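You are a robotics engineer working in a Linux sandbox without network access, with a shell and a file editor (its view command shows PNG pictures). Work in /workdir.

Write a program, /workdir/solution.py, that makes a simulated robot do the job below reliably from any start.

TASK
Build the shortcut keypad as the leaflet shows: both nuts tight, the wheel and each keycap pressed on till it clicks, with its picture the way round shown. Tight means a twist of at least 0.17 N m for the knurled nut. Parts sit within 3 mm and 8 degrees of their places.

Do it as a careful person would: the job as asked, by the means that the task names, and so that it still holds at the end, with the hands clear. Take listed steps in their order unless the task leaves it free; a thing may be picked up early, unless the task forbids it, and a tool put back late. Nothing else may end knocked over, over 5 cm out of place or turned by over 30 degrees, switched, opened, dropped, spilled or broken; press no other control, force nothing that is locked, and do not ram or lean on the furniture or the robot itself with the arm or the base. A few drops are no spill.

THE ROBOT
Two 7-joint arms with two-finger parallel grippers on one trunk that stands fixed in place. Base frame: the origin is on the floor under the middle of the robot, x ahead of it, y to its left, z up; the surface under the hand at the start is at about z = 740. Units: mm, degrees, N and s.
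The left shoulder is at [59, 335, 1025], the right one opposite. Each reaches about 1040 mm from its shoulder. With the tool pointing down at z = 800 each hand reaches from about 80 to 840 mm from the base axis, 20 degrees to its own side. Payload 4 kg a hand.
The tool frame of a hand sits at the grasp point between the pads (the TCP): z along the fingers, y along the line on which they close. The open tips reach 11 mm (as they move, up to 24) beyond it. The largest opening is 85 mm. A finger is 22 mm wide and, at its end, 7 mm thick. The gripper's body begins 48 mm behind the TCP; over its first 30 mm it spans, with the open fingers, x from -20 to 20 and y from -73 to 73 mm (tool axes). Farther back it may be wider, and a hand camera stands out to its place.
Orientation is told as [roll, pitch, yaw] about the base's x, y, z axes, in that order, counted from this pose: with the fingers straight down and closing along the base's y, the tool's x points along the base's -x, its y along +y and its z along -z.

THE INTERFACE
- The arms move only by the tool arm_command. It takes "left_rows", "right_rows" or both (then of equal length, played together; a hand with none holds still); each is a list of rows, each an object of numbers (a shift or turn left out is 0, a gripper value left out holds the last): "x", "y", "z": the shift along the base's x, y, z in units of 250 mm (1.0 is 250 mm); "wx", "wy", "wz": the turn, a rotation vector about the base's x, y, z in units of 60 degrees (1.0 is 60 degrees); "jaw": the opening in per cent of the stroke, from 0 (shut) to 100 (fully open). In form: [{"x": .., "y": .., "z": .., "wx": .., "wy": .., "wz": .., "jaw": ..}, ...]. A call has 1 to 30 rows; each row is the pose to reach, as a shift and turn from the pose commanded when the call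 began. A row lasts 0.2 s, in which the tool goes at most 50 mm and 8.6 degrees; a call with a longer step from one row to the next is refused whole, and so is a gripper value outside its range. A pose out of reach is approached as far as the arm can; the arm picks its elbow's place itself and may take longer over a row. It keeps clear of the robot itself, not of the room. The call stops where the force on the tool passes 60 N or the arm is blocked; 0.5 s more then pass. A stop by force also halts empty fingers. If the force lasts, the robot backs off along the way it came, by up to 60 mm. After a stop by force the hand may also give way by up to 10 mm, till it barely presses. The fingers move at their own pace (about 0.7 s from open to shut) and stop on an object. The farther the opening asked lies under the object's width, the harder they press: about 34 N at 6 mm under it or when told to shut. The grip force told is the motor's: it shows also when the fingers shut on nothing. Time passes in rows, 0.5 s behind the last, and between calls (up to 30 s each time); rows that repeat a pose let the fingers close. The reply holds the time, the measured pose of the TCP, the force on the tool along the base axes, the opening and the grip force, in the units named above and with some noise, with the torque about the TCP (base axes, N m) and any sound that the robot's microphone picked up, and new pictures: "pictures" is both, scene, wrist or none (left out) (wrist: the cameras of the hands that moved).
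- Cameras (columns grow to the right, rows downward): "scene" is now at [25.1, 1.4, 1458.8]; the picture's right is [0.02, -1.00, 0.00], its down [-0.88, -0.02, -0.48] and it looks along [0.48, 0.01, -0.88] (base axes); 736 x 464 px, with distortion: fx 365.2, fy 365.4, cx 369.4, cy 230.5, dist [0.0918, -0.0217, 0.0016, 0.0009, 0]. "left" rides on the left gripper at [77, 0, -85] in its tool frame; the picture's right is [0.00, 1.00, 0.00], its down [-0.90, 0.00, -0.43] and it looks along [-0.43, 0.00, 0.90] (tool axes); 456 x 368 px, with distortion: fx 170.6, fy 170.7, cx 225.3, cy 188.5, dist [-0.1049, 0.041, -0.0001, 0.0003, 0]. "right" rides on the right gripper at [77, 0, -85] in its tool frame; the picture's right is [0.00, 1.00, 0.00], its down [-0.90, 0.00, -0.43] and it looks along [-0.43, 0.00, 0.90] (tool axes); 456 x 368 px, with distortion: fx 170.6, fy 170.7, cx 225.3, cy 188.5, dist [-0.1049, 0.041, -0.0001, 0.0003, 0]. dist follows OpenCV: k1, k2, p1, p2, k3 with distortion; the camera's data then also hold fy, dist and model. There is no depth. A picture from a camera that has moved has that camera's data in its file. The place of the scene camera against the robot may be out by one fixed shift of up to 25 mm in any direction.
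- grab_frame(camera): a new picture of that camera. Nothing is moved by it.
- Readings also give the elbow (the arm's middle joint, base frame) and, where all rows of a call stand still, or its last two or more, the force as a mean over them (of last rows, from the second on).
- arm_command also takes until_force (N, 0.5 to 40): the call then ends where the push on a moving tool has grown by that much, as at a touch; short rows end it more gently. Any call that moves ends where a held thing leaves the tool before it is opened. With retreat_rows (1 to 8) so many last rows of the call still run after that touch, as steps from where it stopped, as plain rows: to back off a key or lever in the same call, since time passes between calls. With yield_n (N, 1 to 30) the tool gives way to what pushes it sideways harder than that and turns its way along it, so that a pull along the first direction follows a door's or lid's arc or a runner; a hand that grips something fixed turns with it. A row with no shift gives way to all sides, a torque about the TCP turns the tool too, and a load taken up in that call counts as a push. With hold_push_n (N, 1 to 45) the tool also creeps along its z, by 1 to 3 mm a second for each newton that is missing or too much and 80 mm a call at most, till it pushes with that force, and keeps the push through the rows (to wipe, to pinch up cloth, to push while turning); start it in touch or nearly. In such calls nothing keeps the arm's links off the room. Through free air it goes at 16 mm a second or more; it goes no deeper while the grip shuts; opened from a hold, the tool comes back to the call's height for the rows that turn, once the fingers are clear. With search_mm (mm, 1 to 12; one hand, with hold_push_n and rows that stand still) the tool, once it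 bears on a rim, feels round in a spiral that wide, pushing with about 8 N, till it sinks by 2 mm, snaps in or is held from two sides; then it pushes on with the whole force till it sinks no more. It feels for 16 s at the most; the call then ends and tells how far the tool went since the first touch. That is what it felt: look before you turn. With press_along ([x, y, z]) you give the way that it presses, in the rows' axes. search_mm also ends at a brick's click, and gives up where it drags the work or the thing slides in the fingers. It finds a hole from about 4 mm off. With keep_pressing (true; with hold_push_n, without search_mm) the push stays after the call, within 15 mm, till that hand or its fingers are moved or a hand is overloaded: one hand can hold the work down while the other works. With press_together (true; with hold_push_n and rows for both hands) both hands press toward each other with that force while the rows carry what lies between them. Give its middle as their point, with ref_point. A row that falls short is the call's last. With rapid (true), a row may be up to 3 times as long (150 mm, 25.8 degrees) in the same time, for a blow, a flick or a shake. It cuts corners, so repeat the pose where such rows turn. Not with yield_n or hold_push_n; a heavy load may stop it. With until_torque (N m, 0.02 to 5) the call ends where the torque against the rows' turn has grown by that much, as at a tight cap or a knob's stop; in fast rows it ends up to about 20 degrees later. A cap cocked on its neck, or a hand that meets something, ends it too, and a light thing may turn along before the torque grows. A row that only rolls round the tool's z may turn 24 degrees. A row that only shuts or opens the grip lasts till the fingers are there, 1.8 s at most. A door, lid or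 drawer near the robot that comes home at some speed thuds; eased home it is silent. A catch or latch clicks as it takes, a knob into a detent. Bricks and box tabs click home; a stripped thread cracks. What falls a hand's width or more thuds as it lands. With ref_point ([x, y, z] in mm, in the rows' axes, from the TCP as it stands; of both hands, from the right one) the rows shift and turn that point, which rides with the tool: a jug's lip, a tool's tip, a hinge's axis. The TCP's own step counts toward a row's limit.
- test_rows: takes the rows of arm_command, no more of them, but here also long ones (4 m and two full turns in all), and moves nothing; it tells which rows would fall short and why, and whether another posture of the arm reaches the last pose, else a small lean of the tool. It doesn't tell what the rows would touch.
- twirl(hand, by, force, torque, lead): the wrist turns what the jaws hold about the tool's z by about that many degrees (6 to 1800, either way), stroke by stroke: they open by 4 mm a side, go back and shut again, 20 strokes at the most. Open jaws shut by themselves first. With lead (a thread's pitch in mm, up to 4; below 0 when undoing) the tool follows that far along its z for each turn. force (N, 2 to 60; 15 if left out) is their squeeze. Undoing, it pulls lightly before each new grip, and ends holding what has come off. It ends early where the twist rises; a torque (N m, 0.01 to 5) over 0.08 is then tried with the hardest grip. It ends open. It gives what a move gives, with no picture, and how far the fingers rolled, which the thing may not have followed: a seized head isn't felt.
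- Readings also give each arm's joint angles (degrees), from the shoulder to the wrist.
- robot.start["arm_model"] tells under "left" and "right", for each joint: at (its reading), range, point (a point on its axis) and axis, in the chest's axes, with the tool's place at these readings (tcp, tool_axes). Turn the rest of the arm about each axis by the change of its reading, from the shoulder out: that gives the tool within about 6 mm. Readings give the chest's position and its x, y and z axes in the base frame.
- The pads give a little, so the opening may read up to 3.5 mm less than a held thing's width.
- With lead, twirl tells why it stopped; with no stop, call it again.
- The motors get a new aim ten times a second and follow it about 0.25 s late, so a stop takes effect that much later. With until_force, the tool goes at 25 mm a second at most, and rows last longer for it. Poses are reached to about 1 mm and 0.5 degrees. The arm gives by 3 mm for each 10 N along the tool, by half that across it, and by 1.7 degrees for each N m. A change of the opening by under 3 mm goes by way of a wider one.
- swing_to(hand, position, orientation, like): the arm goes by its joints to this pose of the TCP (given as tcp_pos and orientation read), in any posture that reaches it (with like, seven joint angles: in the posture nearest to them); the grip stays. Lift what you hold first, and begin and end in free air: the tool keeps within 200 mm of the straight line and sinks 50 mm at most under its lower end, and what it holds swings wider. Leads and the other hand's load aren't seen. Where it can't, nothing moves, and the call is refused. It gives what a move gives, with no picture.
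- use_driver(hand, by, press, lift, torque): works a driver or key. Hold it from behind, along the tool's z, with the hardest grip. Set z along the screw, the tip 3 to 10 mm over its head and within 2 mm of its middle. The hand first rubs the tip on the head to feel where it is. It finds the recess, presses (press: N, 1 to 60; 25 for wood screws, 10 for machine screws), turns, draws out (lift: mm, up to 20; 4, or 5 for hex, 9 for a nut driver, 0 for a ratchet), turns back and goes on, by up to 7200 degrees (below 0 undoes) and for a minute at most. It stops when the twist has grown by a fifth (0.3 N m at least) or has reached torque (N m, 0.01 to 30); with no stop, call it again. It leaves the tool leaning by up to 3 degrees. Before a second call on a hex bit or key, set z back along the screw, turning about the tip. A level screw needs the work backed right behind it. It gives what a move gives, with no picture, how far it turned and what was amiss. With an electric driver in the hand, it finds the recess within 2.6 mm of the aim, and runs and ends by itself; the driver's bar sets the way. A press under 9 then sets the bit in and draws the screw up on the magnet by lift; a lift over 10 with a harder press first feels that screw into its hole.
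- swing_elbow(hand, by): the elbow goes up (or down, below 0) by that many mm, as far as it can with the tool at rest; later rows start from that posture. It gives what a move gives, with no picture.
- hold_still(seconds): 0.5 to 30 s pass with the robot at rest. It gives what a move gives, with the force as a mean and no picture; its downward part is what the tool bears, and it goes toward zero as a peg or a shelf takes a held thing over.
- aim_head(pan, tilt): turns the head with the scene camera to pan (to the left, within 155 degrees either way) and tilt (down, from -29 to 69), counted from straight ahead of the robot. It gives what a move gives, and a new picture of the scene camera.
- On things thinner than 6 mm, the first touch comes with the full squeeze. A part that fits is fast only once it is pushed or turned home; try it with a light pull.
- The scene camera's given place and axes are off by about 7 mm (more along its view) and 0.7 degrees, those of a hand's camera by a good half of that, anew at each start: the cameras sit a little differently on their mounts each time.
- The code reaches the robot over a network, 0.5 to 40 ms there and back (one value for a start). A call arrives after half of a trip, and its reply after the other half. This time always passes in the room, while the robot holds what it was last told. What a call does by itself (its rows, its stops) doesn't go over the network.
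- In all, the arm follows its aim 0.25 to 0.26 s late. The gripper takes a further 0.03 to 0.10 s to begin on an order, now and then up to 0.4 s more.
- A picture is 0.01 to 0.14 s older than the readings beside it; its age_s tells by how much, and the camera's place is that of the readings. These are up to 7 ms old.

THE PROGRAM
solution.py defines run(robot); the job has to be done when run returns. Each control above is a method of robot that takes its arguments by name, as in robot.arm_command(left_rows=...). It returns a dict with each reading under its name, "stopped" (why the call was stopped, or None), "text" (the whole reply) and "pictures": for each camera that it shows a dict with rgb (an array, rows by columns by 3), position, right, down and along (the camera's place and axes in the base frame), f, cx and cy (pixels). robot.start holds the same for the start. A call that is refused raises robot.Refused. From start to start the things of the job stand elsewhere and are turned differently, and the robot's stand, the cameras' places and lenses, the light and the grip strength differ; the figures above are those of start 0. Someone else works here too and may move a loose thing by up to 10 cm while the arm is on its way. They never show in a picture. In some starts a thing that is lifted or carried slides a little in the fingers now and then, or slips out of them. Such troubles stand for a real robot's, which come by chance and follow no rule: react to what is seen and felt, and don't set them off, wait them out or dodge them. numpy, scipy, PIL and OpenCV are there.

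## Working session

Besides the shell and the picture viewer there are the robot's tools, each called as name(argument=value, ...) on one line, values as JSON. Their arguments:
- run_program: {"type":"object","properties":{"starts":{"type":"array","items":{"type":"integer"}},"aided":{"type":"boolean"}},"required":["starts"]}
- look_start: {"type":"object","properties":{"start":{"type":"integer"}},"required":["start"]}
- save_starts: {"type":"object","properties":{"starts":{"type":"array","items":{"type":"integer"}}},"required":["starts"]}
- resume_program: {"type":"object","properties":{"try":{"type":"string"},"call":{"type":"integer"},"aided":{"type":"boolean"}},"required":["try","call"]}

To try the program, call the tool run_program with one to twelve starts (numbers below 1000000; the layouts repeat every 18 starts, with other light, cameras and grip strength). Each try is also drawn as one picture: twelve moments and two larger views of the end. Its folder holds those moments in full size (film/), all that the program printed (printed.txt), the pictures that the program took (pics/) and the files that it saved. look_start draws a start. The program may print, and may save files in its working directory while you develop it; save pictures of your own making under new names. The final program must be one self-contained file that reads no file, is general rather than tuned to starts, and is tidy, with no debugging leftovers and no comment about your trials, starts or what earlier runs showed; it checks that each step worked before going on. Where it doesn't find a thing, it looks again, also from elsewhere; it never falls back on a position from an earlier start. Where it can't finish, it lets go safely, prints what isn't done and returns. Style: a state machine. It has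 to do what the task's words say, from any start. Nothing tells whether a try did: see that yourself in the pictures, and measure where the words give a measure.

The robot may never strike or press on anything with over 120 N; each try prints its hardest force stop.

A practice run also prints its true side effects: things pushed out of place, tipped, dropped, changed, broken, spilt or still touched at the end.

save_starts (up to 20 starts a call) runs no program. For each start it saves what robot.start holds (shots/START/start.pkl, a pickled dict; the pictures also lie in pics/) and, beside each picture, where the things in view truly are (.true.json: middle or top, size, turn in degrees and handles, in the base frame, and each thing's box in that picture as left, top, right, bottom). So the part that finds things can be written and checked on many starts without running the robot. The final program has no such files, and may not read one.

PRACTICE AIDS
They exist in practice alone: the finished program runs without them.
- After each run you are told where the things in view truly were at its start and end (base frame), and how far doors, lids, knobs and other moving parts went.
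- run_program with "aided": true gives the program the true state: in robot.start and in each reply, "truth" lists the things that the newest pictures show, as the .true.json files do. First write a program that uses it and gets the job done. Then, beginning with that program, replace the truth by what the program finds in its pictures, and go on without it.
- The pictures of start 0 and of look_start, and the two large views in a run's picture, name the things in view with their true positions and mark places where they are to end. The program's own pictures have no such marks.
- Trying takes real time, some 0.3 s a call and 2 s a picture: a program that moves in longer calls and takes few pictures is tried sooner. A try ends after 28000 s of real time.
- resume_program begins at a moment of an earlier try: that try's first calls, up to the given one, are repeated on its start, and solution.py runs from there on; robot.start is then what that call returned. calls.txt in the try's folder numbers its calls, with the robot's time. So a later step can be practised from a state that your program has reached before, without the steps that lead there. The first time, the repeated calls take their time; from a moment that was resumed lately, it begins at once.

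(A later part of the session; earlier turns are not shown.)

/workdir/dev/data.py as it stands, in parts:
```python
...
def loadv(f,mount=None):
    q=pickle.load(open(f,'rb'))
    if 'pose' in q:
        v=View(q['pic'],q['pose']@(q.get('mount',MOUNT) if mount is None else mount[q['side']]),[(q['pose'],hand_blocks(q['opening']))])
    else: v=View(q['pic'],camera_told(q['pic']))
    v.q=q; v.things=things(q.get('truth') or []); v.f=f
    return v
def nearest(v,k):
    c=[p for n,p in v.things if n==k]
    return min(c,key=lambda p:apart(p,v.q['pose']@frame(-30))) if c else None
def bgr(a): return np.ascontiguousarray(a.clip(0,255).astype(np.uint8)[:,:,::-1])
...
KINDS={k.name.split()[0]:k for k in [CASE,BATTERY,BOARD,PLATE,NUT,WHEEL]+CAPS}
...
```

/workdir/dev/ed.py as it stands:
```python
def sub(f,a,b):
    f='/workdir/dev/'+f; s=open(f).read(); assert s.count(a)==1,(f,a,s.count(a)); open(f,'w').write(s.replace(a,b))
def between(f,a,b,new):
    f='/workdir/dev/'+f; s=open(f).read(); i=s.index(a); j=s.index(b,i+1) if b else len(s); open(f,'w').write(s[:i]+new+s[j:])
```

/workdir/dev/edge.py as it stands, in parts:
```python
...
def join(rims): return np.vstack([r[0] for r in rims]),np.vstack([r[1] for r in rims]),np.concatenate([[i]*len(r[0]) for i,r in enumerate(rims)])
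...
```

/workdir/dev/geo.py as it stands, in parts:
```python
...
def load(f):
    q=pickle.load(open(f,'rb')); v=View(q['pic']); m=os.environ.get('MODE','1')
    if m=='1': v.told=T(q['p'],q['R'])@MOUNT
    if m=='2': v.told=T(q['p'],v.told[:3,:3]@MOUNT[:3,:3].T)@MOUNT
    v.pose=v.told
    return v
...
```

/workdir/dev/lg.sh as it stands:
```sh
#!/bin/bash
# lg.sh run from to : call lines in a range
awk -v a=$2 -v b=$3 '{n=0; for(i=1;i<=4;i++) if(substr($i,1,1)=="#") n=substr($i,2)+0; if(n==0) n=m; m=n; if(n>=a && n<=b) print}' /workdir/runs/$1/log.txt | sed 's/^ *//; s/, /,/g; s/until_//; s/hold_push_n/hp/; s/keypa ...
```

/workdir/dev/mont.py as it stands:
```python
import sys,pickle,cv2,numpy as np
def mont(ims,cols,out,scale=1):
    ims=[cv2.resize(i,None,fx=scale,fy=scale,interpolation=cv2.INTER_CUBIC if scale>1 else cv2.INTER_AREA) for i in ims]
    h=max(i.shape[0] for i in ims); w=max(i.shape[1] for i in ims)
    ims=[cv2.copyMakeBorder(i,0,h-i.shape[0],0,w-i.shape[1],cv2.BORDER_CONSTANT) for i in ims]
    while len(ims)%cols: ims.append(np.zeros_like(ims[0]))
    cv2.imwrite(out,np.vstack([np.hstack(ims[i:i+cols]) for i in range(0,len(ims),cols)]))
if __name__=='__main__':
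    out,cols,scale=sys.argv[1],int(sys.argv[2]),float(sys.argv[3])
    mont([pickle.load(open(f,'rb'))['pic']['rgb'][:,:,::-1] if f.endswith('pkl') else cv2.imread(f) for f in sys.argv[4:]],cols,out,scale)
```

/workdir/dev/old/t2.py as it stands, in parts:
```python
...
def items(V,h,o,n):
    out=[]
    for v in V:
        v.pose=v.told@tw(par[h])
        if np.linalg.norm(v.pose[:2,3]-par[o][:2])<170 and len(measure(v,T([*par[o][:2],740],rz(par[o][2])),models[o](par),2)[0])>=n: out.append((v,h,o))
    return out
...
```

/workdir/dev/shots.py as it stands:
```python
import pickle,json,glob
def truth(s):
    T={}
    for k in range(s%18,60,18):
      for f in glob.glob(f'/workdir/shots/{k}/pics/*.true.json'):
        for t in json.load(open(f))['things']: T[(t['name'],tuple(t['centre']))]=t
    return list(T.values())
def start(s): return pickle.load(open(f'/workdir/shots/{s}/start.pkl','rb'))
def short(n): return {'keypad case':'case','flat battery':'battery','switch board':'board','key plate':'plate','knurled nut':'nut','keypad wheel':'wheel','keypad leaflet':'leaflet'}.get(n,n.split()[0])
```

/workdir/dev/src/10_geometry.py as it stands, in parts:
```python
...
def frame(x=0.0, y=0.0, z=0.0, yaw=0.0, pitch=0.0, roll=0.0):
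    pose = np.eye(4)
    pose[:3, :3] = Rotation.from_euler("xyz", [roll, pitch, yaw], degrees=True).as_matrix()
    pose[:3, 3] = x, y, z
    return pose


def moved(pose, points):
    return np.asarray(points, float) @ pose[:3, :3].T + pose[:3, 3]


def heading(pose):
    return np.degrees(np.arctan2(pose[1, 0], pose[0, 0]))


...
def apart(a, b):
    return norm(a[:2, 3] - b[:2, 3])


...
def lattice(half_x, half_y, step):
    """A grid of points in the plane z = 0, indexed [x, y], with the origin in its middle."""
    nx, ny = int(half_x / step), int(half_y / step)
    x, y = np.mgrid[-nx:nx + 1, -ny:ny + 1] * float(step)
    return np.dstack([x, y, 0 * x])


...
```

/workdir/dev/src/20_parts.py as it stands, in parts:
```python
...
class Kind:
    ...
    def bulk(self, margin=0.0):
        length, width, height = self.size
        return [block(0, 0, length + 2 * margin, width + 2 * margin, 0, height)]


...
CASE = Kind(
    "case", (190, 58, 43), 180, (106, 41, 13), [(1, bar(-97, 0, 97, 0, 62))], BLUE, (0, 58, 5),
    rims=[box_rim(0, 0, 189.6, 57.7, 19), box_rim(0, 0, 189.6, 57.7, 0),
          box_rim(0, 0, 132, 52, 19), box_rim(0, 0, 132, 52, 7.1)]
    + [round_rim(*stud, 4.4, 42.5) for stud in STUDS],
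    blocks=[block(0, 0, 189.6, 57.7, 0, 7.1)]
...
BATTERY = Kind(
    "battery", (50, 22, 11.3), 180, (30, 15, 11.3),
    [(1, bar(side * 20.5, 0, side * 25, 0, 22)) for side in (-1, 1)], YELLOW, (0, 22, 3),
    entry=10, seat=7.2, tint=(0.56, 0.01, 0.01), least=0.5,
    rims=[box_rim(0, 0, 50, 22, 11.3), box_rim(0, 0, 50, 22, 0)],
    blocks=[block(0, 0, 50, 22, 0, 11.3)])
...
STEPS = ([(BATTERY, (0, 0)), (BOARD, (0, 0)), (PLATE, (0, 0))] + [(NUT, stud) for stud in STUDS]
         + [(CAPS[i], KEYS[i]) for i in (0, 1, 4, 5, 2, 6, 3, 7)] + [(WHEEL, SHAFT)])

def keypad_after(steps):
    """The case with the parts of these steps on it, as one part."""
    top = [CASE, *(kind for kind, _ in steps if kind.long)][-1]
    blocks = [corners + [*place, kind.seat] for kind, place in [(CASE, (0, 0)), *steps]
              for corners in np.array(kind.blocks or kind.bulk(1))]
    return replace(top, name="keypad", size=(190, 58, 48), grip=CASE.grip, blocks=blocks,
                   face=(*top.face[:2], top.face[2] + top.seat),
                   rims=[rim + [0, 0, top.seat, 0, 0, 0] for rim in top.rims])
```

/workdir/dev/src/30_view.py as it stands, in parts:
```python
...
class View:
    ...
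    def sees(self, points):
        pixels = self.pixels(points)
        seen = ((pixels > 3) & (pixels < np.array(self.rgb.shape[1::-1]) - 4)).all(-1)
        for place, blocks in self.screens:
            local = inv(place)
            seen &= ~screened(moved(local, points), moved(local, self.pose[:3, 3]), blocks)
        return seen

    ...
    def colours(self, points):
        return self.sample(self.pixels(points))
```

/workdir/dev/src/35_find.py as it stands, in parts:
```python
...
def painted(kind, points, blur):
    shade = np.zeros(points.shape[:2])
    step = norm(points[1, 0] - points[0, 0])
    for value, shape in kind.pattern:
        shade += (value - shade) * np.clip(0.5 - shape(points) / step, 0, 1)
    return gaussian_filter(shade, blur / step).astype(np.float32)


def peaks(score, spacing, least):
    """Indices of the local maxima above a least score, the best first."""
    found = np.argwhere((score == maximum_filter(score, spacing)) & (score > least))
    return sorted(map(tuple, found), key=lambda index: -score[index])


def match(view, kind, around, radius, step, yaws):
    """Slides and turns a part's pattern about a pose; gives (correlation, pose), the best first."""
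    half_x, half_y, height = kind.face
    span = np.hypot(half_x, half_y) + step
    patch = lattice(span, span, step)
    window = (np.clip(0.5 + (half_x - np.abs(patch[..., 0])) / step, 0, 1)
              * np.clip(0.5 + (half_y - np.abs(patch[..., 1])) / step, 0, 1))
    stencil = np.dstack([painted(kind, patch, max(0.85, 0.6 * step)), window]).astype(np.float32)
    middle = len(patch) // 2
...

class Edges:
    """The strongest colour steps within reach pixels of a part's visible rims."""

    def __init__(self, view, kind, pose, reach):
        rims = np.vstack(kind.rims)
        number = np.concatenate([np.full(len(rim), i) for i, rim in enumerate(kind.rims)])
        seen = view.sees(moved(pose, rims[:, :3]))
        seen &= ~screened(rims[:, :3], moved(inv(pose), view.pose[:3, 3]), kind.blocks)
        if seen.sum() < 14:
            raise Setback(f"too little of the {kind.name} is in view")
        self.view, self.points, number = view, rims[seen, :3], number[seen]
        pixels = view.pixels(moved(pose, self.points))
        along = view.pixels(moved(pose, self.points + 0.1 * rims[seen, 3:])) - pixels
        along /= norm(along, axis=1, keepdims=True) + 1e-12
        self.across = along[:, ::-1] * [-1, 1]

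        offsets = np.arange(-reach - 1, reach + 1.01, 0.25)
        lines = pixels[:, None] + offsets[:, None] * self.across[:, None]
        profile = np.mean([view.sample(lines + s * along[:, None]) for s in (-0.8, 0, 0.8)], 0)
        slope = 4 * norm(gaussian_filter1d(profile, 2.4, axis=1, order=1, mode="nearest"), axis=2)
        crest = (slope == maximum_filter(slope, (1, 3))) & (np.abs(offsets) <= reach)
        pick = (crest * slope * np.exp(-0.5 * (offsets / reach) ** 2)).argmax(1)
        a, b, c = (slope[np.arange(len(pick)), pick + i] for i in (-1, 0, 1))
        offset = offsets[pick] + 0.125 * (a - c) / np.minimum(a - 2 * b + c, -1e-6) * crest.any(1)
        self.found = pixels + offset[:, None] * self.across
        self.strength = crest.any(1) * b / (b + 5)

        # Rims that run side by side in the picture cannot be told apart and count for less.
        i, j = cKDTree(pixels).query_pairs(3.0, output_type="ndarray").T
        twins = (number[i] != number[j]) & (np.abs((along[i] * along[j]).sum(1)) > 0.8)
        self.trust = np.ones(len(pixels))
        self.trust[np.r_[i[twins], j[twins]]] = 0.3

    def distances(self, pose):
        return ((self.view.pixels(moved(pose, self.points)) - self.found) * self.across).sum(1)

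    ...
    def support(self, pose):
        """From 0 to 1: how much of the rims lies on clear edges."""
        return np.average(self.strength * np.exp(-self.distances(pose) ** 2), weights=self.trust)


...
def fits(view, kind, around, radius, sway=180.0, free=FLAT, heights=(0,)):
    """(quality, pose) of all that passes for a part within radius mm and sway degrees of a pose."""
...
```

```bash
cd /workdir/dev; cat tfind.py; cat tfalse.py; cat > e1.py <<'EOF'
from ed import *
between('src/35_find.py','def match(','class Edges:','''def correlation(image, seen, pattern, weight):
    """The normalised correlation of a weighted pattern with what is seen of an image."""
    weight = weight / weight.sum()
    share = cv2.matchTemplate(seen, weight, cv2.TM_CCORR).clip(0.01)
    a, b, aa, bb, ab = (cv2.matchTemplate(seen * image ** i, weight * pattern ** j, cv2.TM_CCORR) / share
                        for i, j in ((1, 0), (0, 1), (2, 0), (0, 2), (1, 1)))
    spread = np.sqrt((np.abs(aa - a * a) + 0.03 ** 2) * np.maximum(bb - b * b, 0.03))
    return (ab - a * b) / spread * np.interp(share, [0.3, 0.6, 1], [0, 0.85, 1])


def match(view, kind, around, radius, step, yaws):
    """Slides and turns a part's pattern about a pose; gives (correlation, pose), the best first."""
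    half_x, half_y, height = kind.face
    span = np.hypot(half_x, half_y) + step
    patch = lattice(span, span, step)
    window = (np.clip(0.5 + (half_x - np.abs(patch[..., 0])) / step, 0, 1)
              * np.clip(0.5 + (half_y - np.abs(patch[..., 1])) / step, 0, 1))
    stencil = np.dstack([painted(kind, patch, max(0.85, 0.6 * step)), window]).astype(np.float32)
    middle = len(patch) // 2
    grid = lattice(*(np.broadcast_to(radius, 2) + span), step)
    points = moved(around @ frame(z=height), grid)
    rgb, seen = view.colours(points), view.sees(points).astype(np.float32)
    shades = np.log(rgb + 8) if sum(kind.contrast) == 0 else 2 * np.sqrt(rgb / (np.median(rgb) + 8))
    image = ((shades - shades.mean((0, 1))) @ kind.contrast).astype(np.float32)
    best, best_yaw = -1.0, 0.0
    for yaw in yaws:
        turn = cv2.getRotationMatrix2D((middle, middle), float(yaw), 1)
        score = correlation(image, seen, *cv2.split(cv2.warpAffine(stencil, turn, stencil.shape[:2])))
        best, best_yaw = np.maximum(best, score), np.where(score > best, yaw, best_yaw)
    return [(best[i], around @ frame(*grid[middle:, middle:][i], best_yaw[i]))
            for i in peaks(best, int(half_y / step) * 2 + 1, 0.4)[:12]]


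''')
sub('src/35_find.py','''        self.trust[np.r_[i[twins], j[twins]]] = 0.3
''','''        self.trust[np.r_[i[twins], j[twins]]] = 0.3
        self.ways = rims[seen, 3:5].T ** 2 + 1e-3
''')
sub('src/35_find.py','''        """From 0 to 1: how much of the rims lies on clear edges."""
        return np.average(self.strength * np.exp(-self.distances(pose) ** 2), weights=self.trust)
''','''        """From 0 to 1: how much of the rims, both along and across the part, lies on clear edges."""
        hits = self.strength * np.exp(-self.distances(pose) ** 2)
        return np.sqrt(np.prod([np.average(hits, weights=self.trust * way) for way in self.ways]))
''')
EOF
cp -r src src_024; python3 e1.py
```

```text
from data import *
import time
M=pickle.load(open('mounts.pkl','rb'))
E={}
for r in RUNS:
    row=[]
    for f in sorted(glob.glob(r+'/v??_*.pkl')):
        if 'cal_' in f: continue
        v=loadv(f,M[r]); k=v.q['tag']; kind=KINDS[k]; tp=nearest(v,k); t=time.time()
        p=find(v,kind,frame(*tp[:2,3]+[7,-9]),40)
        if p is None: print('MISS',f,[(round(s,2),round(refine(v,kind,p)[0],2)) for s,p in match(v,kind,tp,5,1,[0])[:1]]); continue
        e=(inv(v.q['pose'])@np.r_[p[:3,3]-tp[:3,3],0])[:2]
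        if np.abs(e).max()>1.15: print(f[-26:],v.q['side'],e,(inv(v.q['pose'])@tp)[:2,3])
        z=refine(v,kind,p,('x','y','z','yaw'))[1][2,3] if kind.long else 0
        E.setdefault(k,[]).append([*e,wrap(heading(p)-heading(tp),kind.period) if kind.period else 0,z,refine(v,kind,p)[0],match(v,kind,p,2,1,[0])[0][0],time.time()-t])
for k,e in E.items(): e=np.array(e); print('%-8s'%k,'mean',e.mean(0),'sd',e.std(0)[:4],'max',np.abs(e).max(0)[:4],'min',e.min(0)[4:6])
from data import *
M=pickle.load(open('mounts.pkl','rb'))
F={};Tq={}
for r in RUNS:
    S=Survey(loadv(r+'/scene.pkl'),{})
    for f in sorted(glob.glob(r+'/v??_*.pkl')):
        if '_cal_' in f: continue
        v=loadv(f,M[r]); v.screens+=S.leaflet; around=level(v.q['pose']@frame(-45),0)
        for n,kind in KINDS.items():
            if kind.long: continue
            step,stride=(1.,6.) if kind is BATTERY else (.8,10.)
            c=int(kind.period/2/stride)
            for score,rough in match(v,kind,around,110,step,np.arange(-c,c+1)*stride)[:4]:
                if score<.55 or (kind in CAPS and not right_colour(v,kind,rough)): continue
                q,p=refine(v,kind,rough)
                m,tp=min(v.things,key=lambda t:apart(t[1],p))
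                d=apart(p,around)
                if m==n and apart(tp,p)<5 and abs(wrap(heading(tp)-heading(p),kind.period or 1))<10: Tq.setdefault(n,[]).append((q,score,d))
                elif q>.3: F.setdefault(n,[]).append((round(q,2),round(score,2),m,int(apart(tp,p)),int(d)))
pickle.dump((F,Tq),open('/tmp/f.pkl','wb'))
for n in Tq:
    a=np.array(Tq[n]); near=a[a[:,2]<50]; far=a[a[:,2]>=50]
    print(n,'near',len(near),near[:,:2].min(0),'far',len(far),np.percentile(far[:,0],[0,20,50]),np.percentile(far[:,1],[0,20,50]),'\n   false',len(F.get(n,[])),*['%.2f/%.2f %s %d d%d;'%x for x in sorted(F.get(n,[]))[::-1][:7]])
```

```bash
cd /workdir/dev; cat > tkey.py <<'EOF'
from data import *
import time
E={}
for r in sys.argv[1:]:
  for f in sorted(glob.glob('/workdir/runs/'+r+'/v*_carry.pkl')):
    v=loadv(f); q=v.q; model=keypad_after(STEPS[:q['done']]); kind=KINDS[q['kind'].split()[0]]
    v.screens.append((q['pose']@q['held'],kind.blocks or kind.bulk(1)))
    top=['case','case','board'][q['done']] if q['done']<3 else 'plate'
    tp=nearest(v,top)
    t=time.time(); fs=sorted(fits(v,model,q['keypad'],110,24),key=lambda a:-a[0]); t=time.time()-t
    if tp is None: print(f,'no truth',len(fs)); continue
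    good=[a for a,p in fs if apart(p,tp)<3]; bad=[(round(a,2),int(apart(p,tp))) for a,p in fs if apart(p,tp)>=3]
    e=(inv(tp)@fs[0][1])[:2,3] if fs else None
    if not fs or bad or np.abs(e).max()>.8 or q['done']<3: print(f[-30:],top,e,np.round(good[:1],2),bad[:3],'%.1fs'%t)
    if fs: E.setdefault(top,[]).append([*e,fs[0][0]])
for k,e in E.items(): e=np.array(e); print(k,len(e),e.mean(0),e.std(0),np.abs(e).max(0),e.min(0)[2])
EOF
python3 tkey.py '024_*' '023_*' '022_*' & python3 tfind.py; wait
```

```text
runs/024_start0/v028_carry.pkl case [-0.15 -0.57] [0.9] [] 0.6s
runs/024_start0/v052_carry.pkl case [-0.6  -0.51] [0.78] [] 0.7s
runs/024_start0/v055_carry.pkl case [-0.37 -0.47] [0.69] [] 0.4s
runs/024_start0/v076_carry.pkl board [-0.31  0.39] [0.8] [] 0.7s
runs/024_start0/v079_carry.pkl board [-0.17  0.59] [0.78] [(np.float64(0.58), 8), (np.float64(0.58), 8)] 0.7s
runs/024_start0/v103_carry.pkl plate [0.42 0.07] [1.13] [(np.float64(0.75), 8), (np.float64(0.7), 8)] 0.6s
runs/024_start0/v234_carry.pkl plate [-0.42  0.06] [1.08] [(np.float64(0.76), 8), (np.float64(0.76), 7), (np.float64(0.72), 8)] 0.6s
runs/024_start0/v332_carry.pkl plate [-0.42  0.23] [1.09] [(np.float64(0.68), 4), (np.float64(0.63), 4)] 0.6s
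runs/024_start0/v357_carry.pkl plate [-0.01 -0.36] [1.08] [(np.float64(0.78), 8), (np.float64(0.75), 8)] 0.6s
runs/024_start0/v382_carry.pkl plate [-0.12 -0.46] [1.07] [(np.float64(0.63), 4), (np.float64(0.61), 4), (np.float64(0.6), 5)] 0.7s
runs/024_start0/v407_carry.pkl plate [-0.23  0.05] [1.02] [(np.float64(0.64), 3), (np.float64(0.64), 3), (np.float64(0.59), 5)] 0.6s
runs/024_start0/v433_carry.pkl plate [-0.72  0.37] [1.01] [(np.float64(0.7), 5), (np.float64(0.66), 3)] 0.4s
runs/024_start0/v458_carry.pkl plate [-0.06  0.45] [1.06] [(np.float64(0.58), 4)] 0.4s
runs/024_start0/v483_carry.pkl plate [ 0.24 -0.23] [1.04] [(np.float64(0.63), 5)] 0.4s
runs/024_start0/v520_carry.pkl plate [ 0.24 -0.36] [0.98] [(np.float64(0.67), 3)] 0.4s
runs/024_start0/v545_carry.pkl plate [-0.28 -0.36] [1.04] [(np.float64(0.65), 5), (np.float64(0.62), 6)] 0.4s
runs/024_start1/v028_carry.pkl case [-0.24  0.63] [0.82] [(np.float64(0.56), 4), (np.float64(0.55), 7)] 0.5s
runs/024_start1/v031_carry.pkl case [-0.26  0.55] [0.79] [(np.float64(0.59), 8)] 0.5s
runs/024_start1/v049_carry.pkl case [-0.37  0.47] [0.82] [] 0.5s
runs/024_start1/v073_carry.pkl case [-0.05  0.61] [0.73] [] 0.7s
runs/024_start1/v076_carry.pkl case [-0.44  0.46] [0.67] [] 0.4s
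runs/024_start1/v097_carry.pkl board [ 0.21 -0.21] [0.74] [] 0.7s
runs/024_start1/v100_carry.pkl board [-0.06 -0.47] [0.77] [(np.float64(0.56), 3)] 0.7s
runs/024_start1/v124_carry.pkl plate [-0.11  0.14] [1.13] [(np.float64(0.78), 8), (np.float64(0.72), 8), (np.float64(0.69), 4)] 0.6s
runs/024_start1/v237_carry.pkl plate [-0.6   0.11] [1.11] [(np.float64(0.78), 8), (np.float64(0.73), 8), (np.float64(0.72), 3)] 0.6s
runs/024_start1/v332_carry.pkl plate [-0.04 -0.44] [1.11] [(np.float64(0.8), 8), (np.float64(0.78), 8), (np.float64(0.75), 8)] 0.6s
runs/024_start1/v357_carry.pkl plate [-0.45 -0.13] [1.09] [(np.float64(0.75), 7), (np.float64(0.75), 3), (np.float64(0.72), 7)] 0.6s
runs/024_start1/v382_carry.pkl plate [-0.04 -0.34] [1.06] [(np.float64(0.75), 8), (np.float64(0.73), 8), (np.float64(0.72), 3)] 0.6s
runs/024_start1/v407_carry.pkl plate [-0.04  0.11] [1.06] [(np.float64(0.71), 8), (np.float64(0.71), 8), (np.float64(0.64), 4)] 0.6s
runs/024_start1/v432_carry.pkl plate [-0.04  0.09] [1.05] [(np.float64(0.74), 8), (np.float64(0.73), 8), (np.float64(0.57), 5)] 0.6s
runs/024_start1/v457_carry.pkl plate [ 0.24 -0.04] [1.04] [(np.float64(0.67), 7), (np.float64(0.61), 8), (np.float64(0.56), 6)] 0.6s
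runs/024_start1/v482_carry.pkl plate [ 0.19 -0.12] [0.99] [(np.float64(0.68), 6), (np.float64(0.6), 5)] 0.4s
runs/024_start1/v507_carry.pkl plate [0.26 0.03] [1.] [(np.float64(0.65), 5)] 0.4s
runs/024_start1/v532_carry.pkl plate [-0.27  0.1 ] [0.91] [(np.float64(0.85), 8)] 0.4s
runs/023_start0/v012_carry.pkl board [-0.38  0.31] [0.84] [] 0.6s
runs/023_start0/v015_carry.pkl board [-0.2   0.61] [0.78] [(np.float64(0.56), 8), (np.float64(0.56), 8)] 0.7s
runs/023_start0/v024_carry.pkl board [-0.54 -0.56] [0.8] [] 0.7s
runs/023_start0/v027_carry.pkl board [-0.02 -0.16] [0.81] [(np.float64(0.57), 3), (np.float64(0.57), 5), (np.float64(0.57), 5)] 0.7s
runs/023_start0/v036_carry.pkl board [-0.   -0.24] [0.82] [] 0.8s
runs/023_start0/v039_carry.pkl board [0.6  0.24] [0.79] [(np.float64(0.56), 5), (np.float64(0.56), 8)] 0.8s
runs/023_start0/v049_carry.pkl board [0.17 0.02] [0.82] [] 0.7s
runs/023_start0/v052_carry.pkl board [0.48 0.32] [0.81] [] 0.7s
runs/023_start0/v062_carry.pkl board [-0.64 -0.17] [0.81] [] 0.7s
runs/023_start0/v065_carry.pkl board [ 0.04 -0.03] [0.81] [(np.float64(0.57), 3), (np.float64(0.55), 5), (np.float64(0.55), 8)] 0.7s
runs/023_start0/v074_carry.pkl board [-0.39 -0.12] [0.82] [] 0.7s
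runs/023_start0/v077_carry.pkl board [0.04 0.37] [0.81] [(np.float64(0.57), 3)] 0.7s
runs/023_start0/v086_carry.pkl board [-0.52  0.61] [0.82] [] 0.7s
runs/023_start0/v089_carry.pkl board [0.04 0.91] [0.81] [(np.float64(0.56), 3), (np.float64(0.56), 8)] 0.7s
runs/023_start0/v099_carry.pkl board [-0.24 -0.36] [0.79] [] 0.7s
runs/023_start0/v102_carry.pkl board [0.24 0.11] [0.8] [(np.float64(0.56), 8), (np.float64(0.56), 5), (np.float64(0.56), 4)] 0.7s
runs/023_start0/v112_carry.pkl board [-0.08 -0.27] [0.84] [(np.float64(0.59), 7), (np.float64(0.57), 3), (np.float64(0.56), 7)] 0.7s
runs/023_start0/v115_carry.pkl board [0.36 0.11] [0.78] [(np.float64(0.57), 4), (np.float64(0.57), 4), (np.float64(0.57), 4)] 0.7s
runs/023_start0/v125_carry.pkl board [-0.42 -0.05] [0.83] [] 0.7s
runs/023_start0/v128_carry.pkl board [0.21 0.17] [0.8] [(np.float64(0.57), 8), (np.float64(0.56), 5)] 0.7s
case 8 [-0.31  0.15  0.78] [0.16 0.52 0.07] [0.6  0.63 0.9 ] 0.6726526375513056
board 24 [-0.07  0.09  0.8 ] [0.32 0.37 0.02] [0.64 0.91 0.84] 0.7381997336234571
plate 22 [-0.1  -0.05  1.05] [0.29 0.25 0.05] [0.72 0.46 1.13] 0.9076623807550607
s/012_start5/v10_board.pkl left [-6.3   2.77] [  8.13 -19.81]
s/012_start5/v18_wheel.pkl right [-0.86  1.19] [-50.1   -1.36]
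ns/012_start9/v05_case.pkl left [-0.16 -1.27] [-52.21   0.92]
s/012_start9/v15_green.pkl right [0.02 1.32] [-49.91   0.45]
s/012_start9/v21_white.pkl right [1.31 0.78] [-1.84 -5.56]
s/012_start9/v22_wheel.pkl right [0.71 2.28] [-52.17   3.31]
/012_start11/v17_wheel.pkl right [-1.85  0.09] [-50.21  -0.39]
012_start11/v19_purple.pkl right [-1.72  0.63] [-16.83  -0.42]
ns/012_start13/v07_nut.pkl left [ 29.57 -51.45] [-48.33   0.66]
012_start13/v18_purple.pkl right [-1.53 -0.36] [-48.24  -3.5 ]
/012_start16/v05_black.pkl left [-0.84 -1.6 ] [-49.74   0.01]
case     mean [-0.16 -0.2  -0.04  0.15  0.66  0.89  0.81] sd [0.39 0.43 0.29 0.42] max [0.96 1.27 0.52 1.42] min [0.55 0.86]
battery  mean [-0.09 -0.13  0.05  0.    0.83  0.9   0.12] sd [0.32 0.37 0.37 0.  ] max [0.67 0.68 0.66 0.  ] min [0.74 0.87]
nut      mean [ 1.08 -2.07  0.    0.    0.86  0.93  0.44] sd [ 5.82 10.09  0.    0.  ] max [29.57 51.45  0.    0.  ] min [0.81 0.88]
plate    mean [-0.02 -0.05 -0.08 -0.1   0.91  0.94  1.08] sd [0.3  0.56 0.23 0.45] max [0.57 1.09 0.48 1.02] min [0.86 0.92]
board    mean [-0.47 -0.14  0.16  0.18  0.64  0.83  1.3 ] sd [1.65 0.84 0.27 0.41] max [6.3  2.77 0.68 0.99] min [0.58 0.79]
wheel    mean [-0.35  0.45  0.    0.    0.63  0.97  0.04] sd [0.62 0.79 0.   0.  ] max [1.85 2.28 0.   0.  ] min [0.53 0.93]
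red      mean [ 0.01 -0.12 -0.13  0.    0.75  0.97  0.45] sd [0.55 0.33 0.82 0.  ] max [1.03 0.65 2.5  0.  ] min [0.69 0.94]
orange   mean [0.04 0.12 1.36 0.   0.69 0.94 0.47] sd [0.29 0.29 1.26 0.  ] max [0.54 0.6  4.   0.  ] min [0.52 0.85]
yellow   mean [ 0.19 -0.09 -0.12  0.    0.75  0.97  0.52] sd [0.34 0.37 1.21 0.  ] max [0.88 0.81 3.   0.  ] min [0.72 0.95]
blue     mean [-0.06 -0.05  0.07  0.    0.73  0.96  0.44] sd [0.44 0.33 0.73 0.  ] max [0.93 0.62 1.   0.  ] min [0.63 0.91]
green    mean [-0.25 -0.05  0.11  0.    0.77  0.98  0.45] sd [0.29 0.58 0.63 0.  ] max [0.77 1.32 1.   0.  ] min [0.74 0.96]
black    mean [-0.04 -0.23  0.42  0.    0.74  0.97  0.45] sd [0.38 0.54 0.61 0.  ] max [0.84 1.6  1.5  0.  ] min [0.66 0.92]
white    mean [ 0.29 -0.08  0.11  0.    0.77  0.99  0.75] sd [0.47 0.35 0.74 0.  ] max [1.31 0.78 1.5  0.  ] min [0.76 0.98]
purple   mean [-0.06  0.17 -0.08  0.    0.77  0.98  0.46] sd [0.72 0.44 1.07 0.  ] max [1.72 1.   2.5  0.  ] min [0.71 0.95]
```

```bash
cd /workdir/dev; cat > e2.py <<'EOF'
from ed import *
between('src/20_parts.py','\ndef keypad_after',None,'''def keypad_after(steps):
    """The case with the parts of these steps on it, as one part."""
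    steps = [(CASE, (0, 0)), *steps]
    cover = max(i for i, (kind, _) in enumerate(steps) if kind.long)
    top = steps[cover][0]
    blocks = [corners + [*place, kind.seat] for kind, place in steps
              for corners in np.array(kind.blocks or kind.bulk())]
    rims = [rim + [*place, kind.seat, 0, 0, 0] for kind, place in steps[cover:] for rim in kind.rims]
    return replace(top, name="keypad", size=(190, 58, 48), grip=CASE.grip, rims=rims, blocks=blocks,
                   face=(*top.face[:2], top.face[2] + top.seat))

''')
EOF
python3 e2.py; sed -i 's/if not fs or bad or .*: print(f\[-30:\]/if not fs or not good or (bad and bad[0][0]>good[0]-.22) or np.abs(e).max()>.8: print(f[-30:]/; s/bad=\[(round(a,2)/bad=[(round(float(a),2)/' tkey.py; python3 tkey.py '024_*'
```

```text
runs/024_start0/v052_carry.pkl case [-0.6  -0.57] [0.8] [(0.59, 6), (0.58, 6)] 0.7s
runs/024_start0/v079_carry.pkl board [-0.17  0.59] [0.78] [(0.58, 8), (0.58, 8)] 0.7s
runs/024_start1/v031_carry.pkl case [-0.26  0.55] [0.79] [(0.59, 8)] 0.5s
runs/024_start1/v100_carry.pkl board [-0.06 -0.47] [0.77] [(0.56, 3)] 0.7s
runs/024_start1/v532_carry.pkl plate [0.36 0.07] [0.85] [(0.67, 7), (0.61, 3)] 0.4s
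case 8 [-0.31  0.13  0.79] [0.17 0.53 0.05] [0.6  0.63 0.9 ] 0.7214340432197871
board 4 [-0.08  0.07  0.77] [0.19 0.43 0.02] [0.31 0.59 0.8 ] 0.7381997336234571
plate 22 [-0.08 -0.06  0.99] [0.31 0.25 0.07] [0.75 0.47 1.13] 0.8499698633052892
```

```bash
cd /workdir/dev; cat > tchk.py <<'EOF'
from data import *
import time
E={}; ims=[]
for r in sys.argv[1:]:
  for f in sorted(glob.glob('/workdir/runs/'+r+'/v*_check.pkl')):
    v=loadv(f); q=v.q; n=q['done']+1; model=keypad_after(STEPS[:n])
    fs=sorted(fits(v,model,q['keypad'],30,12),key=lambda a:-a[0])
    if not fs: print(f,'LOST'); continue
    kp=fs[0][1]; row=[]
    for kind,xy in STEPS[:n]:
        if kind.long or (kind is BATTERY and n>1): continue
        place=kp@frame(*xy,kind.seat)
        g=sorted(fits(v,kind,place,5,20),key=lambda a:-a[0])
        if not g: row.append(kind.name[:3]+' --'); continue
        d=inv(place)@g[0][1]; row.append('%s %.2f %.1f'%(kind.name[:3],g[0][0],norm(d[:2,3])))
        E.setdefault(kind.name,[]).append([g[0][0],*(inv(q['pose'])[:3,:3]@(g[0][1]-place)[:3,3])[:2],heading(d)])
    print(f[-21:-10],'%.2f'%fs[0][0],'|'.join(row))
    if n in (1,2,14): ims.append(cv2.resize(bgr(v.rgb)[40:280,70:390],None,fx=1.5,fy=1.5,interpolation=cv2.INTER_CUBIC))
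for k,e in E.items(): e=np.array(e); print(k,len(e),e.mean(0),e.std(0),np.abs(e).max(0)[1:],e.min(0)[0].round(2))
cv2.imwrite('/tmp/a.png',np.vstack([np.hstack(ims[i:i+3]) for i in (0,3)]))
EOF
python3 tchk.py '024_*'
```

```text
start0/v037 0.90 bat 1.11 0.4
start0/v064 0.82 
start0/v088 1.11 
start0/v196 1.05 nut 0.95 0.3
start0/v314 1.03 nut 1.00 0.7|nut --
start0/v342 1.01 nut 0.99 0.5|nut --|red 0.81 0.6
start0/v367 0.99 nut 1.01 0.7|nut --|red 0.74 0.8|gre 1.02 0.7
start0/v392 0.96 nut 0.90 0.9|nut 0.95 0.8|red 0.98 0.6|gre 0.99 0.6|whi 1.01 0.7
start0/v418 0.96 nut 0.83 0.6|nut 0.94 0.3|red 0.97 0.4|gre 1.00 0.4|whi 1.02 0.6|bla 1.00 0.7
start0/v443 0.92 nut 0.83 0.5|nut 0.94 0.5|red 0.97 0.4|gre 1.00 0.4|whi 1.02 0.4|bla 1.00 0.7|yel 1.03 0.3
start0/v468 0.94 nut 1.03 0.7|nut --|red --|gre 1.01 0.4|whi 0.99 0.7|bla 1.00 0.8|yel --|ora 0.89 0.4
start0/v493 0.92 nut 1.08 0.5|nut --|red 0.78 0.6|gre 1.01 0.4|whi 1.01 0.6|bla 1.00 0.8|yel --|ora 0.88 0.4|blu 0.94 0.6
start0/v530 0.87 nut 0.87 0.7|nut 0.95 0.5|red 0.98 0.6|gre 1.00 0.6|whi 1.02 0.7|bla 1.01 0.8|yel --|ora 0.98 0.7|blu 0.95 0.7|pur 1.02 0.6
start0/v555 0.88 nut --|nut 0.98 0.6|red 0.98 0.7|gre 1.00 0.7|whi 1.01 0.7|bla 1.01 1.1|yel --|ora 0.95 1.0|blu 0.97 0.7|pur 1.03 0.6|whe 0.93 0.3
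start1/v058 0.84 bat 1.10 0.1
start1/v085 0.79 
start1/v109 1.11 
start1/v204 1.09 nut 1.16 0.5
start1/v317 1.07 nut 0.91 0.6|nut 1.03 0.5
start1/v342 1.06 nut 0.88 0.8|nut 1.03 0.4|red 1.00 0.2
start1/v367 1.02 nut 1.12 0.7|nut --|red 1.01 0.2|gre 1.03 0.4
start1/v392 1.02 nut 0.86 0.8|nut 1.04 0.4|red 1.00 0.2|gre 1.01 0.2|whi 1.00 0.2
start1/v417 0.99 nut 0.88 0.8|nut 1.06 0.4|red 1.00 0.0|gre 1.01 0.2|whi 1.00 0.2|bla 0.98 0.4
start1/v442 0.97 nut 1.14 0.6|nut --|red 0.99 0.4|gre 1.02 0.2|whi 1.03 0.4|bla 1.01 0.2|yel 0.98 0.2
start1/v467 0.95 nut 1.12 0.4|nut 0.80 0.8|red 0.99 0.2|gre 1.03 0.2|whi 1.03 0.2|bla 1.01 0.3|yel 0.98 0.2|ora 0.96 0.2
start1/v492 0.90 nut 1.13 0.5|nut --|red 0.99 0.0|gre 1.03 0.0|whi 1.03 0.0|bla 1.01 0.4|yel 0.98 0.2|ora 0.93 0.4|blu 0.96 0.4
start1/v517 0.94 nut 0.92 0.6|nut 1.04 0.4|red 1.00 0.2|gre 1.00 0.2|whi 1.00 0.3|bla 0.98 0.4|yel 0.98 0.2|ora 0.96 0.0|blu 0.99 0.6|pur 1.01 0.2
start1/v542 0.96 nut 0.92 0.5|nut 1.06 0.4|red 0.99 0.2|gre 1.01 0.2|whi 1.00 0.3|bla 0.99 0.2|yel 0.97 0.2|ora 0.96 0.0|blu 0.99 0.3|pur 1.01 0.2|whe 0.99 0.1
battery 2 [ 1.11 -0.2   0.05  0.19] [0.01 0.18 0.02 0.3 ] [0.37 0.07 0.49] 1.1
nut 33 [ 0.98 -0.17 -0.15 -0.  ] [0.1  0.22 0.48 0.  ] [0.63 0.77 0.  ] 0.8
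red keycap 17 [ 0.95 -0.11 -0.02  0.  ] [0.08 0.24 0.36 0.  ] [0.6 0.8 0. ] 0.74
green keycap 16 [ 1.01 -0.19 -0.05 -0.09] [0.01 0.22 0.31 0.64] [0.6 0.6 1.5] 0.99
white keycap 14 [ 1.01 -0.16 -0.17  0.11] [0.01 0.22 0.38 0.39] [0.4 0.6 1.5] 0.99
black keycap 12 [ 1.   -0.12 -0.12 -0.13] [0.01 0.35 0.53 0.41] [0.8 0.8 1.5] 0.98
yellow keycap 6 [ 0.98 -0.   -0.03 -0.  ] [0.02 0.2  0.07 0.  ] [0.2 0.2 0. ] 0.97
orange keycap 8 [ 0.94 -0.05 -0.03  1.12] [0.03 0.4  0.33 0.99] [0.8 0.6 3. ] 0.88
blue keycap 6 [ 0.97 -0.06 -0.13  0.75] [0.02 0.3  0.47 0.75] [0.4 0.6 1.5] 0.94
purple keycap 4 [ 1.02 -0.3   0.05 -0.37] [0.01 0.3  0.17 0.65] [0.6 0.2 1.5] 1.01
wheel 2 [ 0.96 -0.09  0.13  0.  ] [0.03 0.14 0.   0.  ] [0.23 0.13 0.  ] 0.93
```

View /tmp/a.png

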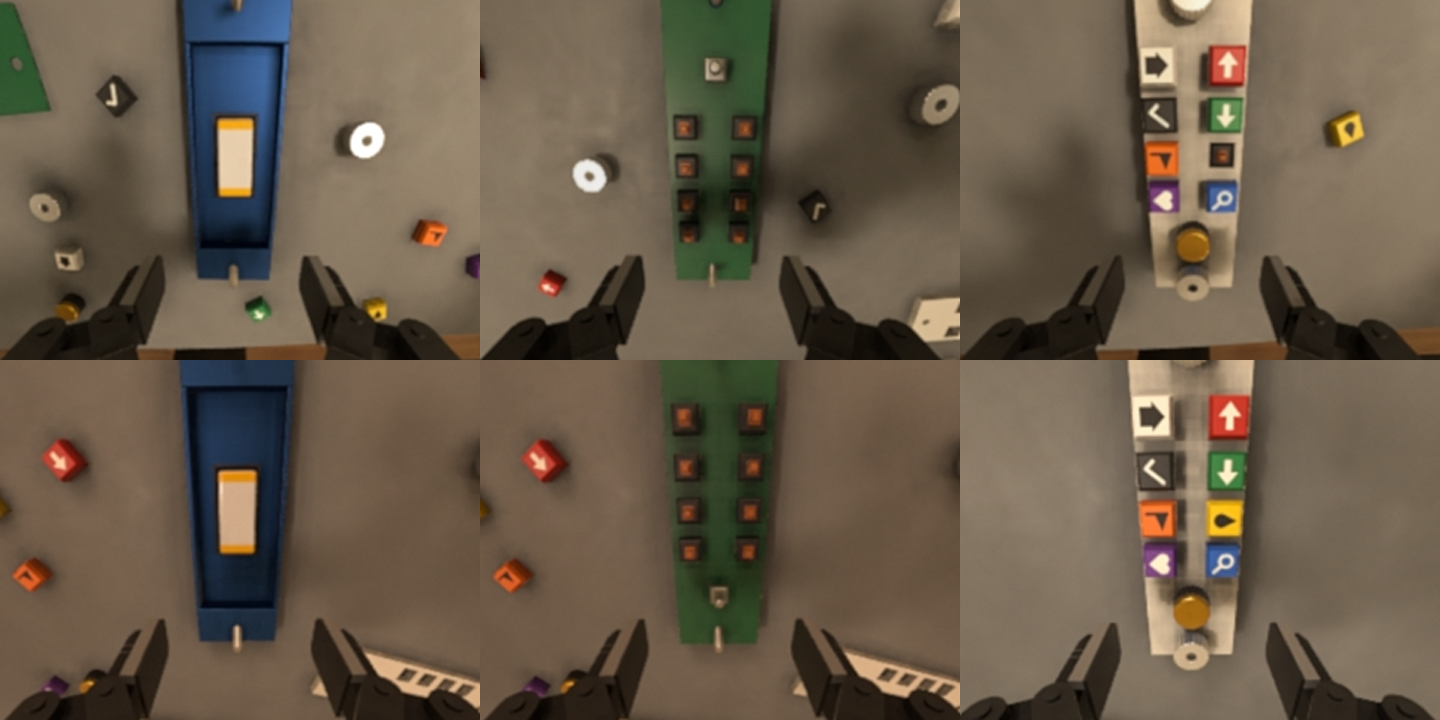

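```bash
cd /workdir/dev; ./lg.sh 024_start0 444 468 200; python3 - <<'EOF'
from data import *
for f in sorted(glob.glob('/workdir/runs/024_start0/[vs]4[3-9]*.pkl'),key=lambda f:f.split('/')[-1][1:]):
    q=pickle.load(open(f,'rb'))
    print(f.split('/')[-1],[(t['centre'],t['yaw'],t['tilt'],t['foot_top_z']) for t in q['truth'] if 'yellow' in t['name']])
EOF
```

```text
#444 t767 r n16 -> 397.6 -422.5 279.8 y-79.8 w71.0 F[0.6,-0.5,0.3] M[0.06,0.08,-0.01]   
SURVEY done=10 #445 t768 yellow keycap right turn=0 part(350.6 -208.9 0.0 y-80.0) 
CHOOSE done=10 #445 t768 orange keycap right turn=0 partNone 
#446 t771 r n7 jaw=70 -> 446.8 -270.2 94.8 y-60.1 w71.0 F[-0.1,-0.2,-0.1] M[0.0,0.03,0.0]   
#447 t773 r n1 -> 446.3 -269.4 94.4 y-60.1 w70.4 F[-0.3,-0.4,-0.2] M[0.02,0.02,-0.01]   
SEARCH done=10 #448 t773 orange keycap right turn=0 part(431.4 -239.0 0.0 y171.5) 
#449 t774 r n4 jaw=27 -> 431.5 -240.7 94.9 y-8.4 w27.7 F[0.5,-1.4,-0.5] M[0.04,0.0,-0.01]   
#450 t775 r n1 -> 431.9 -240.6 94.6 y-8.4 w27.7 F[-0.5,-0.4,-0.3] M[0.02,0.01,-0.02]   
AIM done=10 #451 t775 orange keycap right turn=180 part(431.4 -239.2 0.0 y168.5) 
#452 t776 r n1 -> 431.2 -239.8 81.7 y-11.6 w27.7 F[-0.3,0.2,0.1] M[-0.03,-0.03,-0.01]   
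#453 t779 r n3 force=4 -> 430.0 -238.7 25.9 y-11.5 w27.7 F[-0.7,0.0,-0.1] M[0.0,-0.06,0.01]   
#454 t780 r n1 jaw=0 -> 430.6 -239.0 26.2 y-11.5 w17.8 F[-0.6,0.6,-0.5] M[0.01,0.02,0.03]   | orange [  0.4   0.  -20.2] y168 tilt0 g34
#455 t781 r n3 -> 432.3 -240.8 92.5 y-11.5 w17.8 F[-0.2,-0.2,-1.3] M[0.08,0.04,-0.01]   | orange [  0.7  -0.2 -20.5] y168 tilt0 g34
GRASP done=10 #455 t781 orange keycap right turn=180 part(431.4 -239.2 0.0 y168.5) 
#456 t782 r n5 -> 545.7 -87.2 92.4 y-5.3 w17.8 F[-0.2,0.4,0.5] M[-0.01,0.0,0.0]   | orange [  1.3   0.2 -20.4] y175 tilt0 g34
#457 t783 r n1 -> 545.8 -87.9 92.8 y-5.3 w17.8 F[0.1,0.0,0.3] M[-0.01,0.01,0.02]   | orange [  0.2  -0.1 -20.8] y175 tilt0 g34
CARRY done=10 #458 t783 orange keycap right turn=180 part(431.4 -239.2 0.0 y168.5) 
#459 t784 r n2 -> 505.4 -69.6 93.9 y-4.9 w17.8 F[0.1,0.7,0.4] M[0.02,-0.02,0.01]   | orange [  0.6  -0.4 -19.9] y175 tilt1 g33
#460 t786 r n2 force=3 -> 503.6 -69.4 66.9 y-4.9 w17.8 F[1.1,-0.5,0.7] M[0.04,-0.02,0.01]   | orange [  0.4   0.4 -19.9] y175 tilt0 g34
#461 t788 r n8 force=2 -> 504.8 -69.9 60.7 y-5.4 w17.8 F[-0.4,1.5,0.9] M[0.01,-0.01,0.01]   | orange [  0.2  -0.1 -20.7] y174 tilt0 g34
INSERT done=10 #461 t788 orange keycap right turn=180 part(431.4 -239.2 0.0 y168.5) 
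#462 t790 r n8 hp=14 -> 504.9 -69.9 59.0 y-5.4 w17.8 F[-3.3,-2.7,13.1] M[-0.04,0.02,-0.02]  ['heard: snap'] | orange [  1.1  -0.1 -20. ] y175 tilt0 g34
#463 t791 r n3 -> 504.9 -70.0 59.0 y-5.4 w17.8 F[1.0,2.5,0.9] M[0.09,-0.04,-0.03]   | orange [  1.1   0.  -20. ] y174 tilt0 g34
#464 t792 r n1 jaw=27 -> 503.9 -69.7 58.0 y-5.3 w27.0 F[0.2,1.8,0.5] M[0.02,0.02,0.03]   
PRESS done=10 #464 t792 orange keycap right turn=180 part(431.4 -239.2 0.0 y168.5) 
#465 t793 r n2 -> 504.4 -71.3 89.9 y-5.4 w27.0 F[0.2,-0.4,1.2] M[-0.01,-0.04,0.03]   
#466 t795 r n2 jaw=70 -> 545.6 -89.8 90.3 y-5.2 w70.0 F[-0.3,0.0,0.1] M[0.03,0.01,0.01]   
#467 t796 r n1 -> 545.6 -89.7 90.4 y-5.2 w70.0 F[0.0,-0.9,-0.3] M[0.02,-0.02,0.01]   
CHECK done=11 #468 t796 orange keycap right turn=180 part(431.4 -239.2 0.0 y168.5) 
v433_carry.pkl [([458.0, -81.0, 810.0], 175.0, 0, [804.0, 816.0])]
v443_check.pkl [([503.0, -104.0, 780.0], 175.0, 0, [774.0, 786.0])]
s445.pkl [([503.0, -104.0, 780.0], 175.0, 0, [774.0, 786.0])]
v448_search.pkl [([503.0, -104.0, 780.0], 175.0, 0, [774.0, 786.0])]
v451_aim.pkl [([503.0, -104.0, 780.0], 175.0, 0, [774.0, 786.0])]
v458_carry.pkl [([503.0, -104.0, 780.0], 175.0, 0, [774.0, 786.0])]
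v468_check.pkl [([510.0, -191.0, 746.0], 113.0, 0, [740.0, 752.0])]
s470.pkl [([510.0, -191.0, 746.0], 113.0, 0, [740.0, 752.0])]
v473_search.pkl [([510.0, -191.0, 746.0], 113.0, 0, [740.0, 752.0])]
v476_aim.pkl [([510.0, -191.0, 746.0], 113.0, 0, [740.0, 752.0])]
v483_carry.pkl [([510.0, -191.0, 746.0], 113.0, 0, [740.0, 752.0])]
v493_check.pkl [([510.0, -191.0, 746.0], 113.0, 0, [740.0, 752.0])]
s495.pkl [([510.0, -191.0, 746.0], 113.0, 0, [740.0, 752.0])]
v498_search.pkl [([510.0, -191.0, 746.0], 113.0, 0, [740.0, 752.0])]
```

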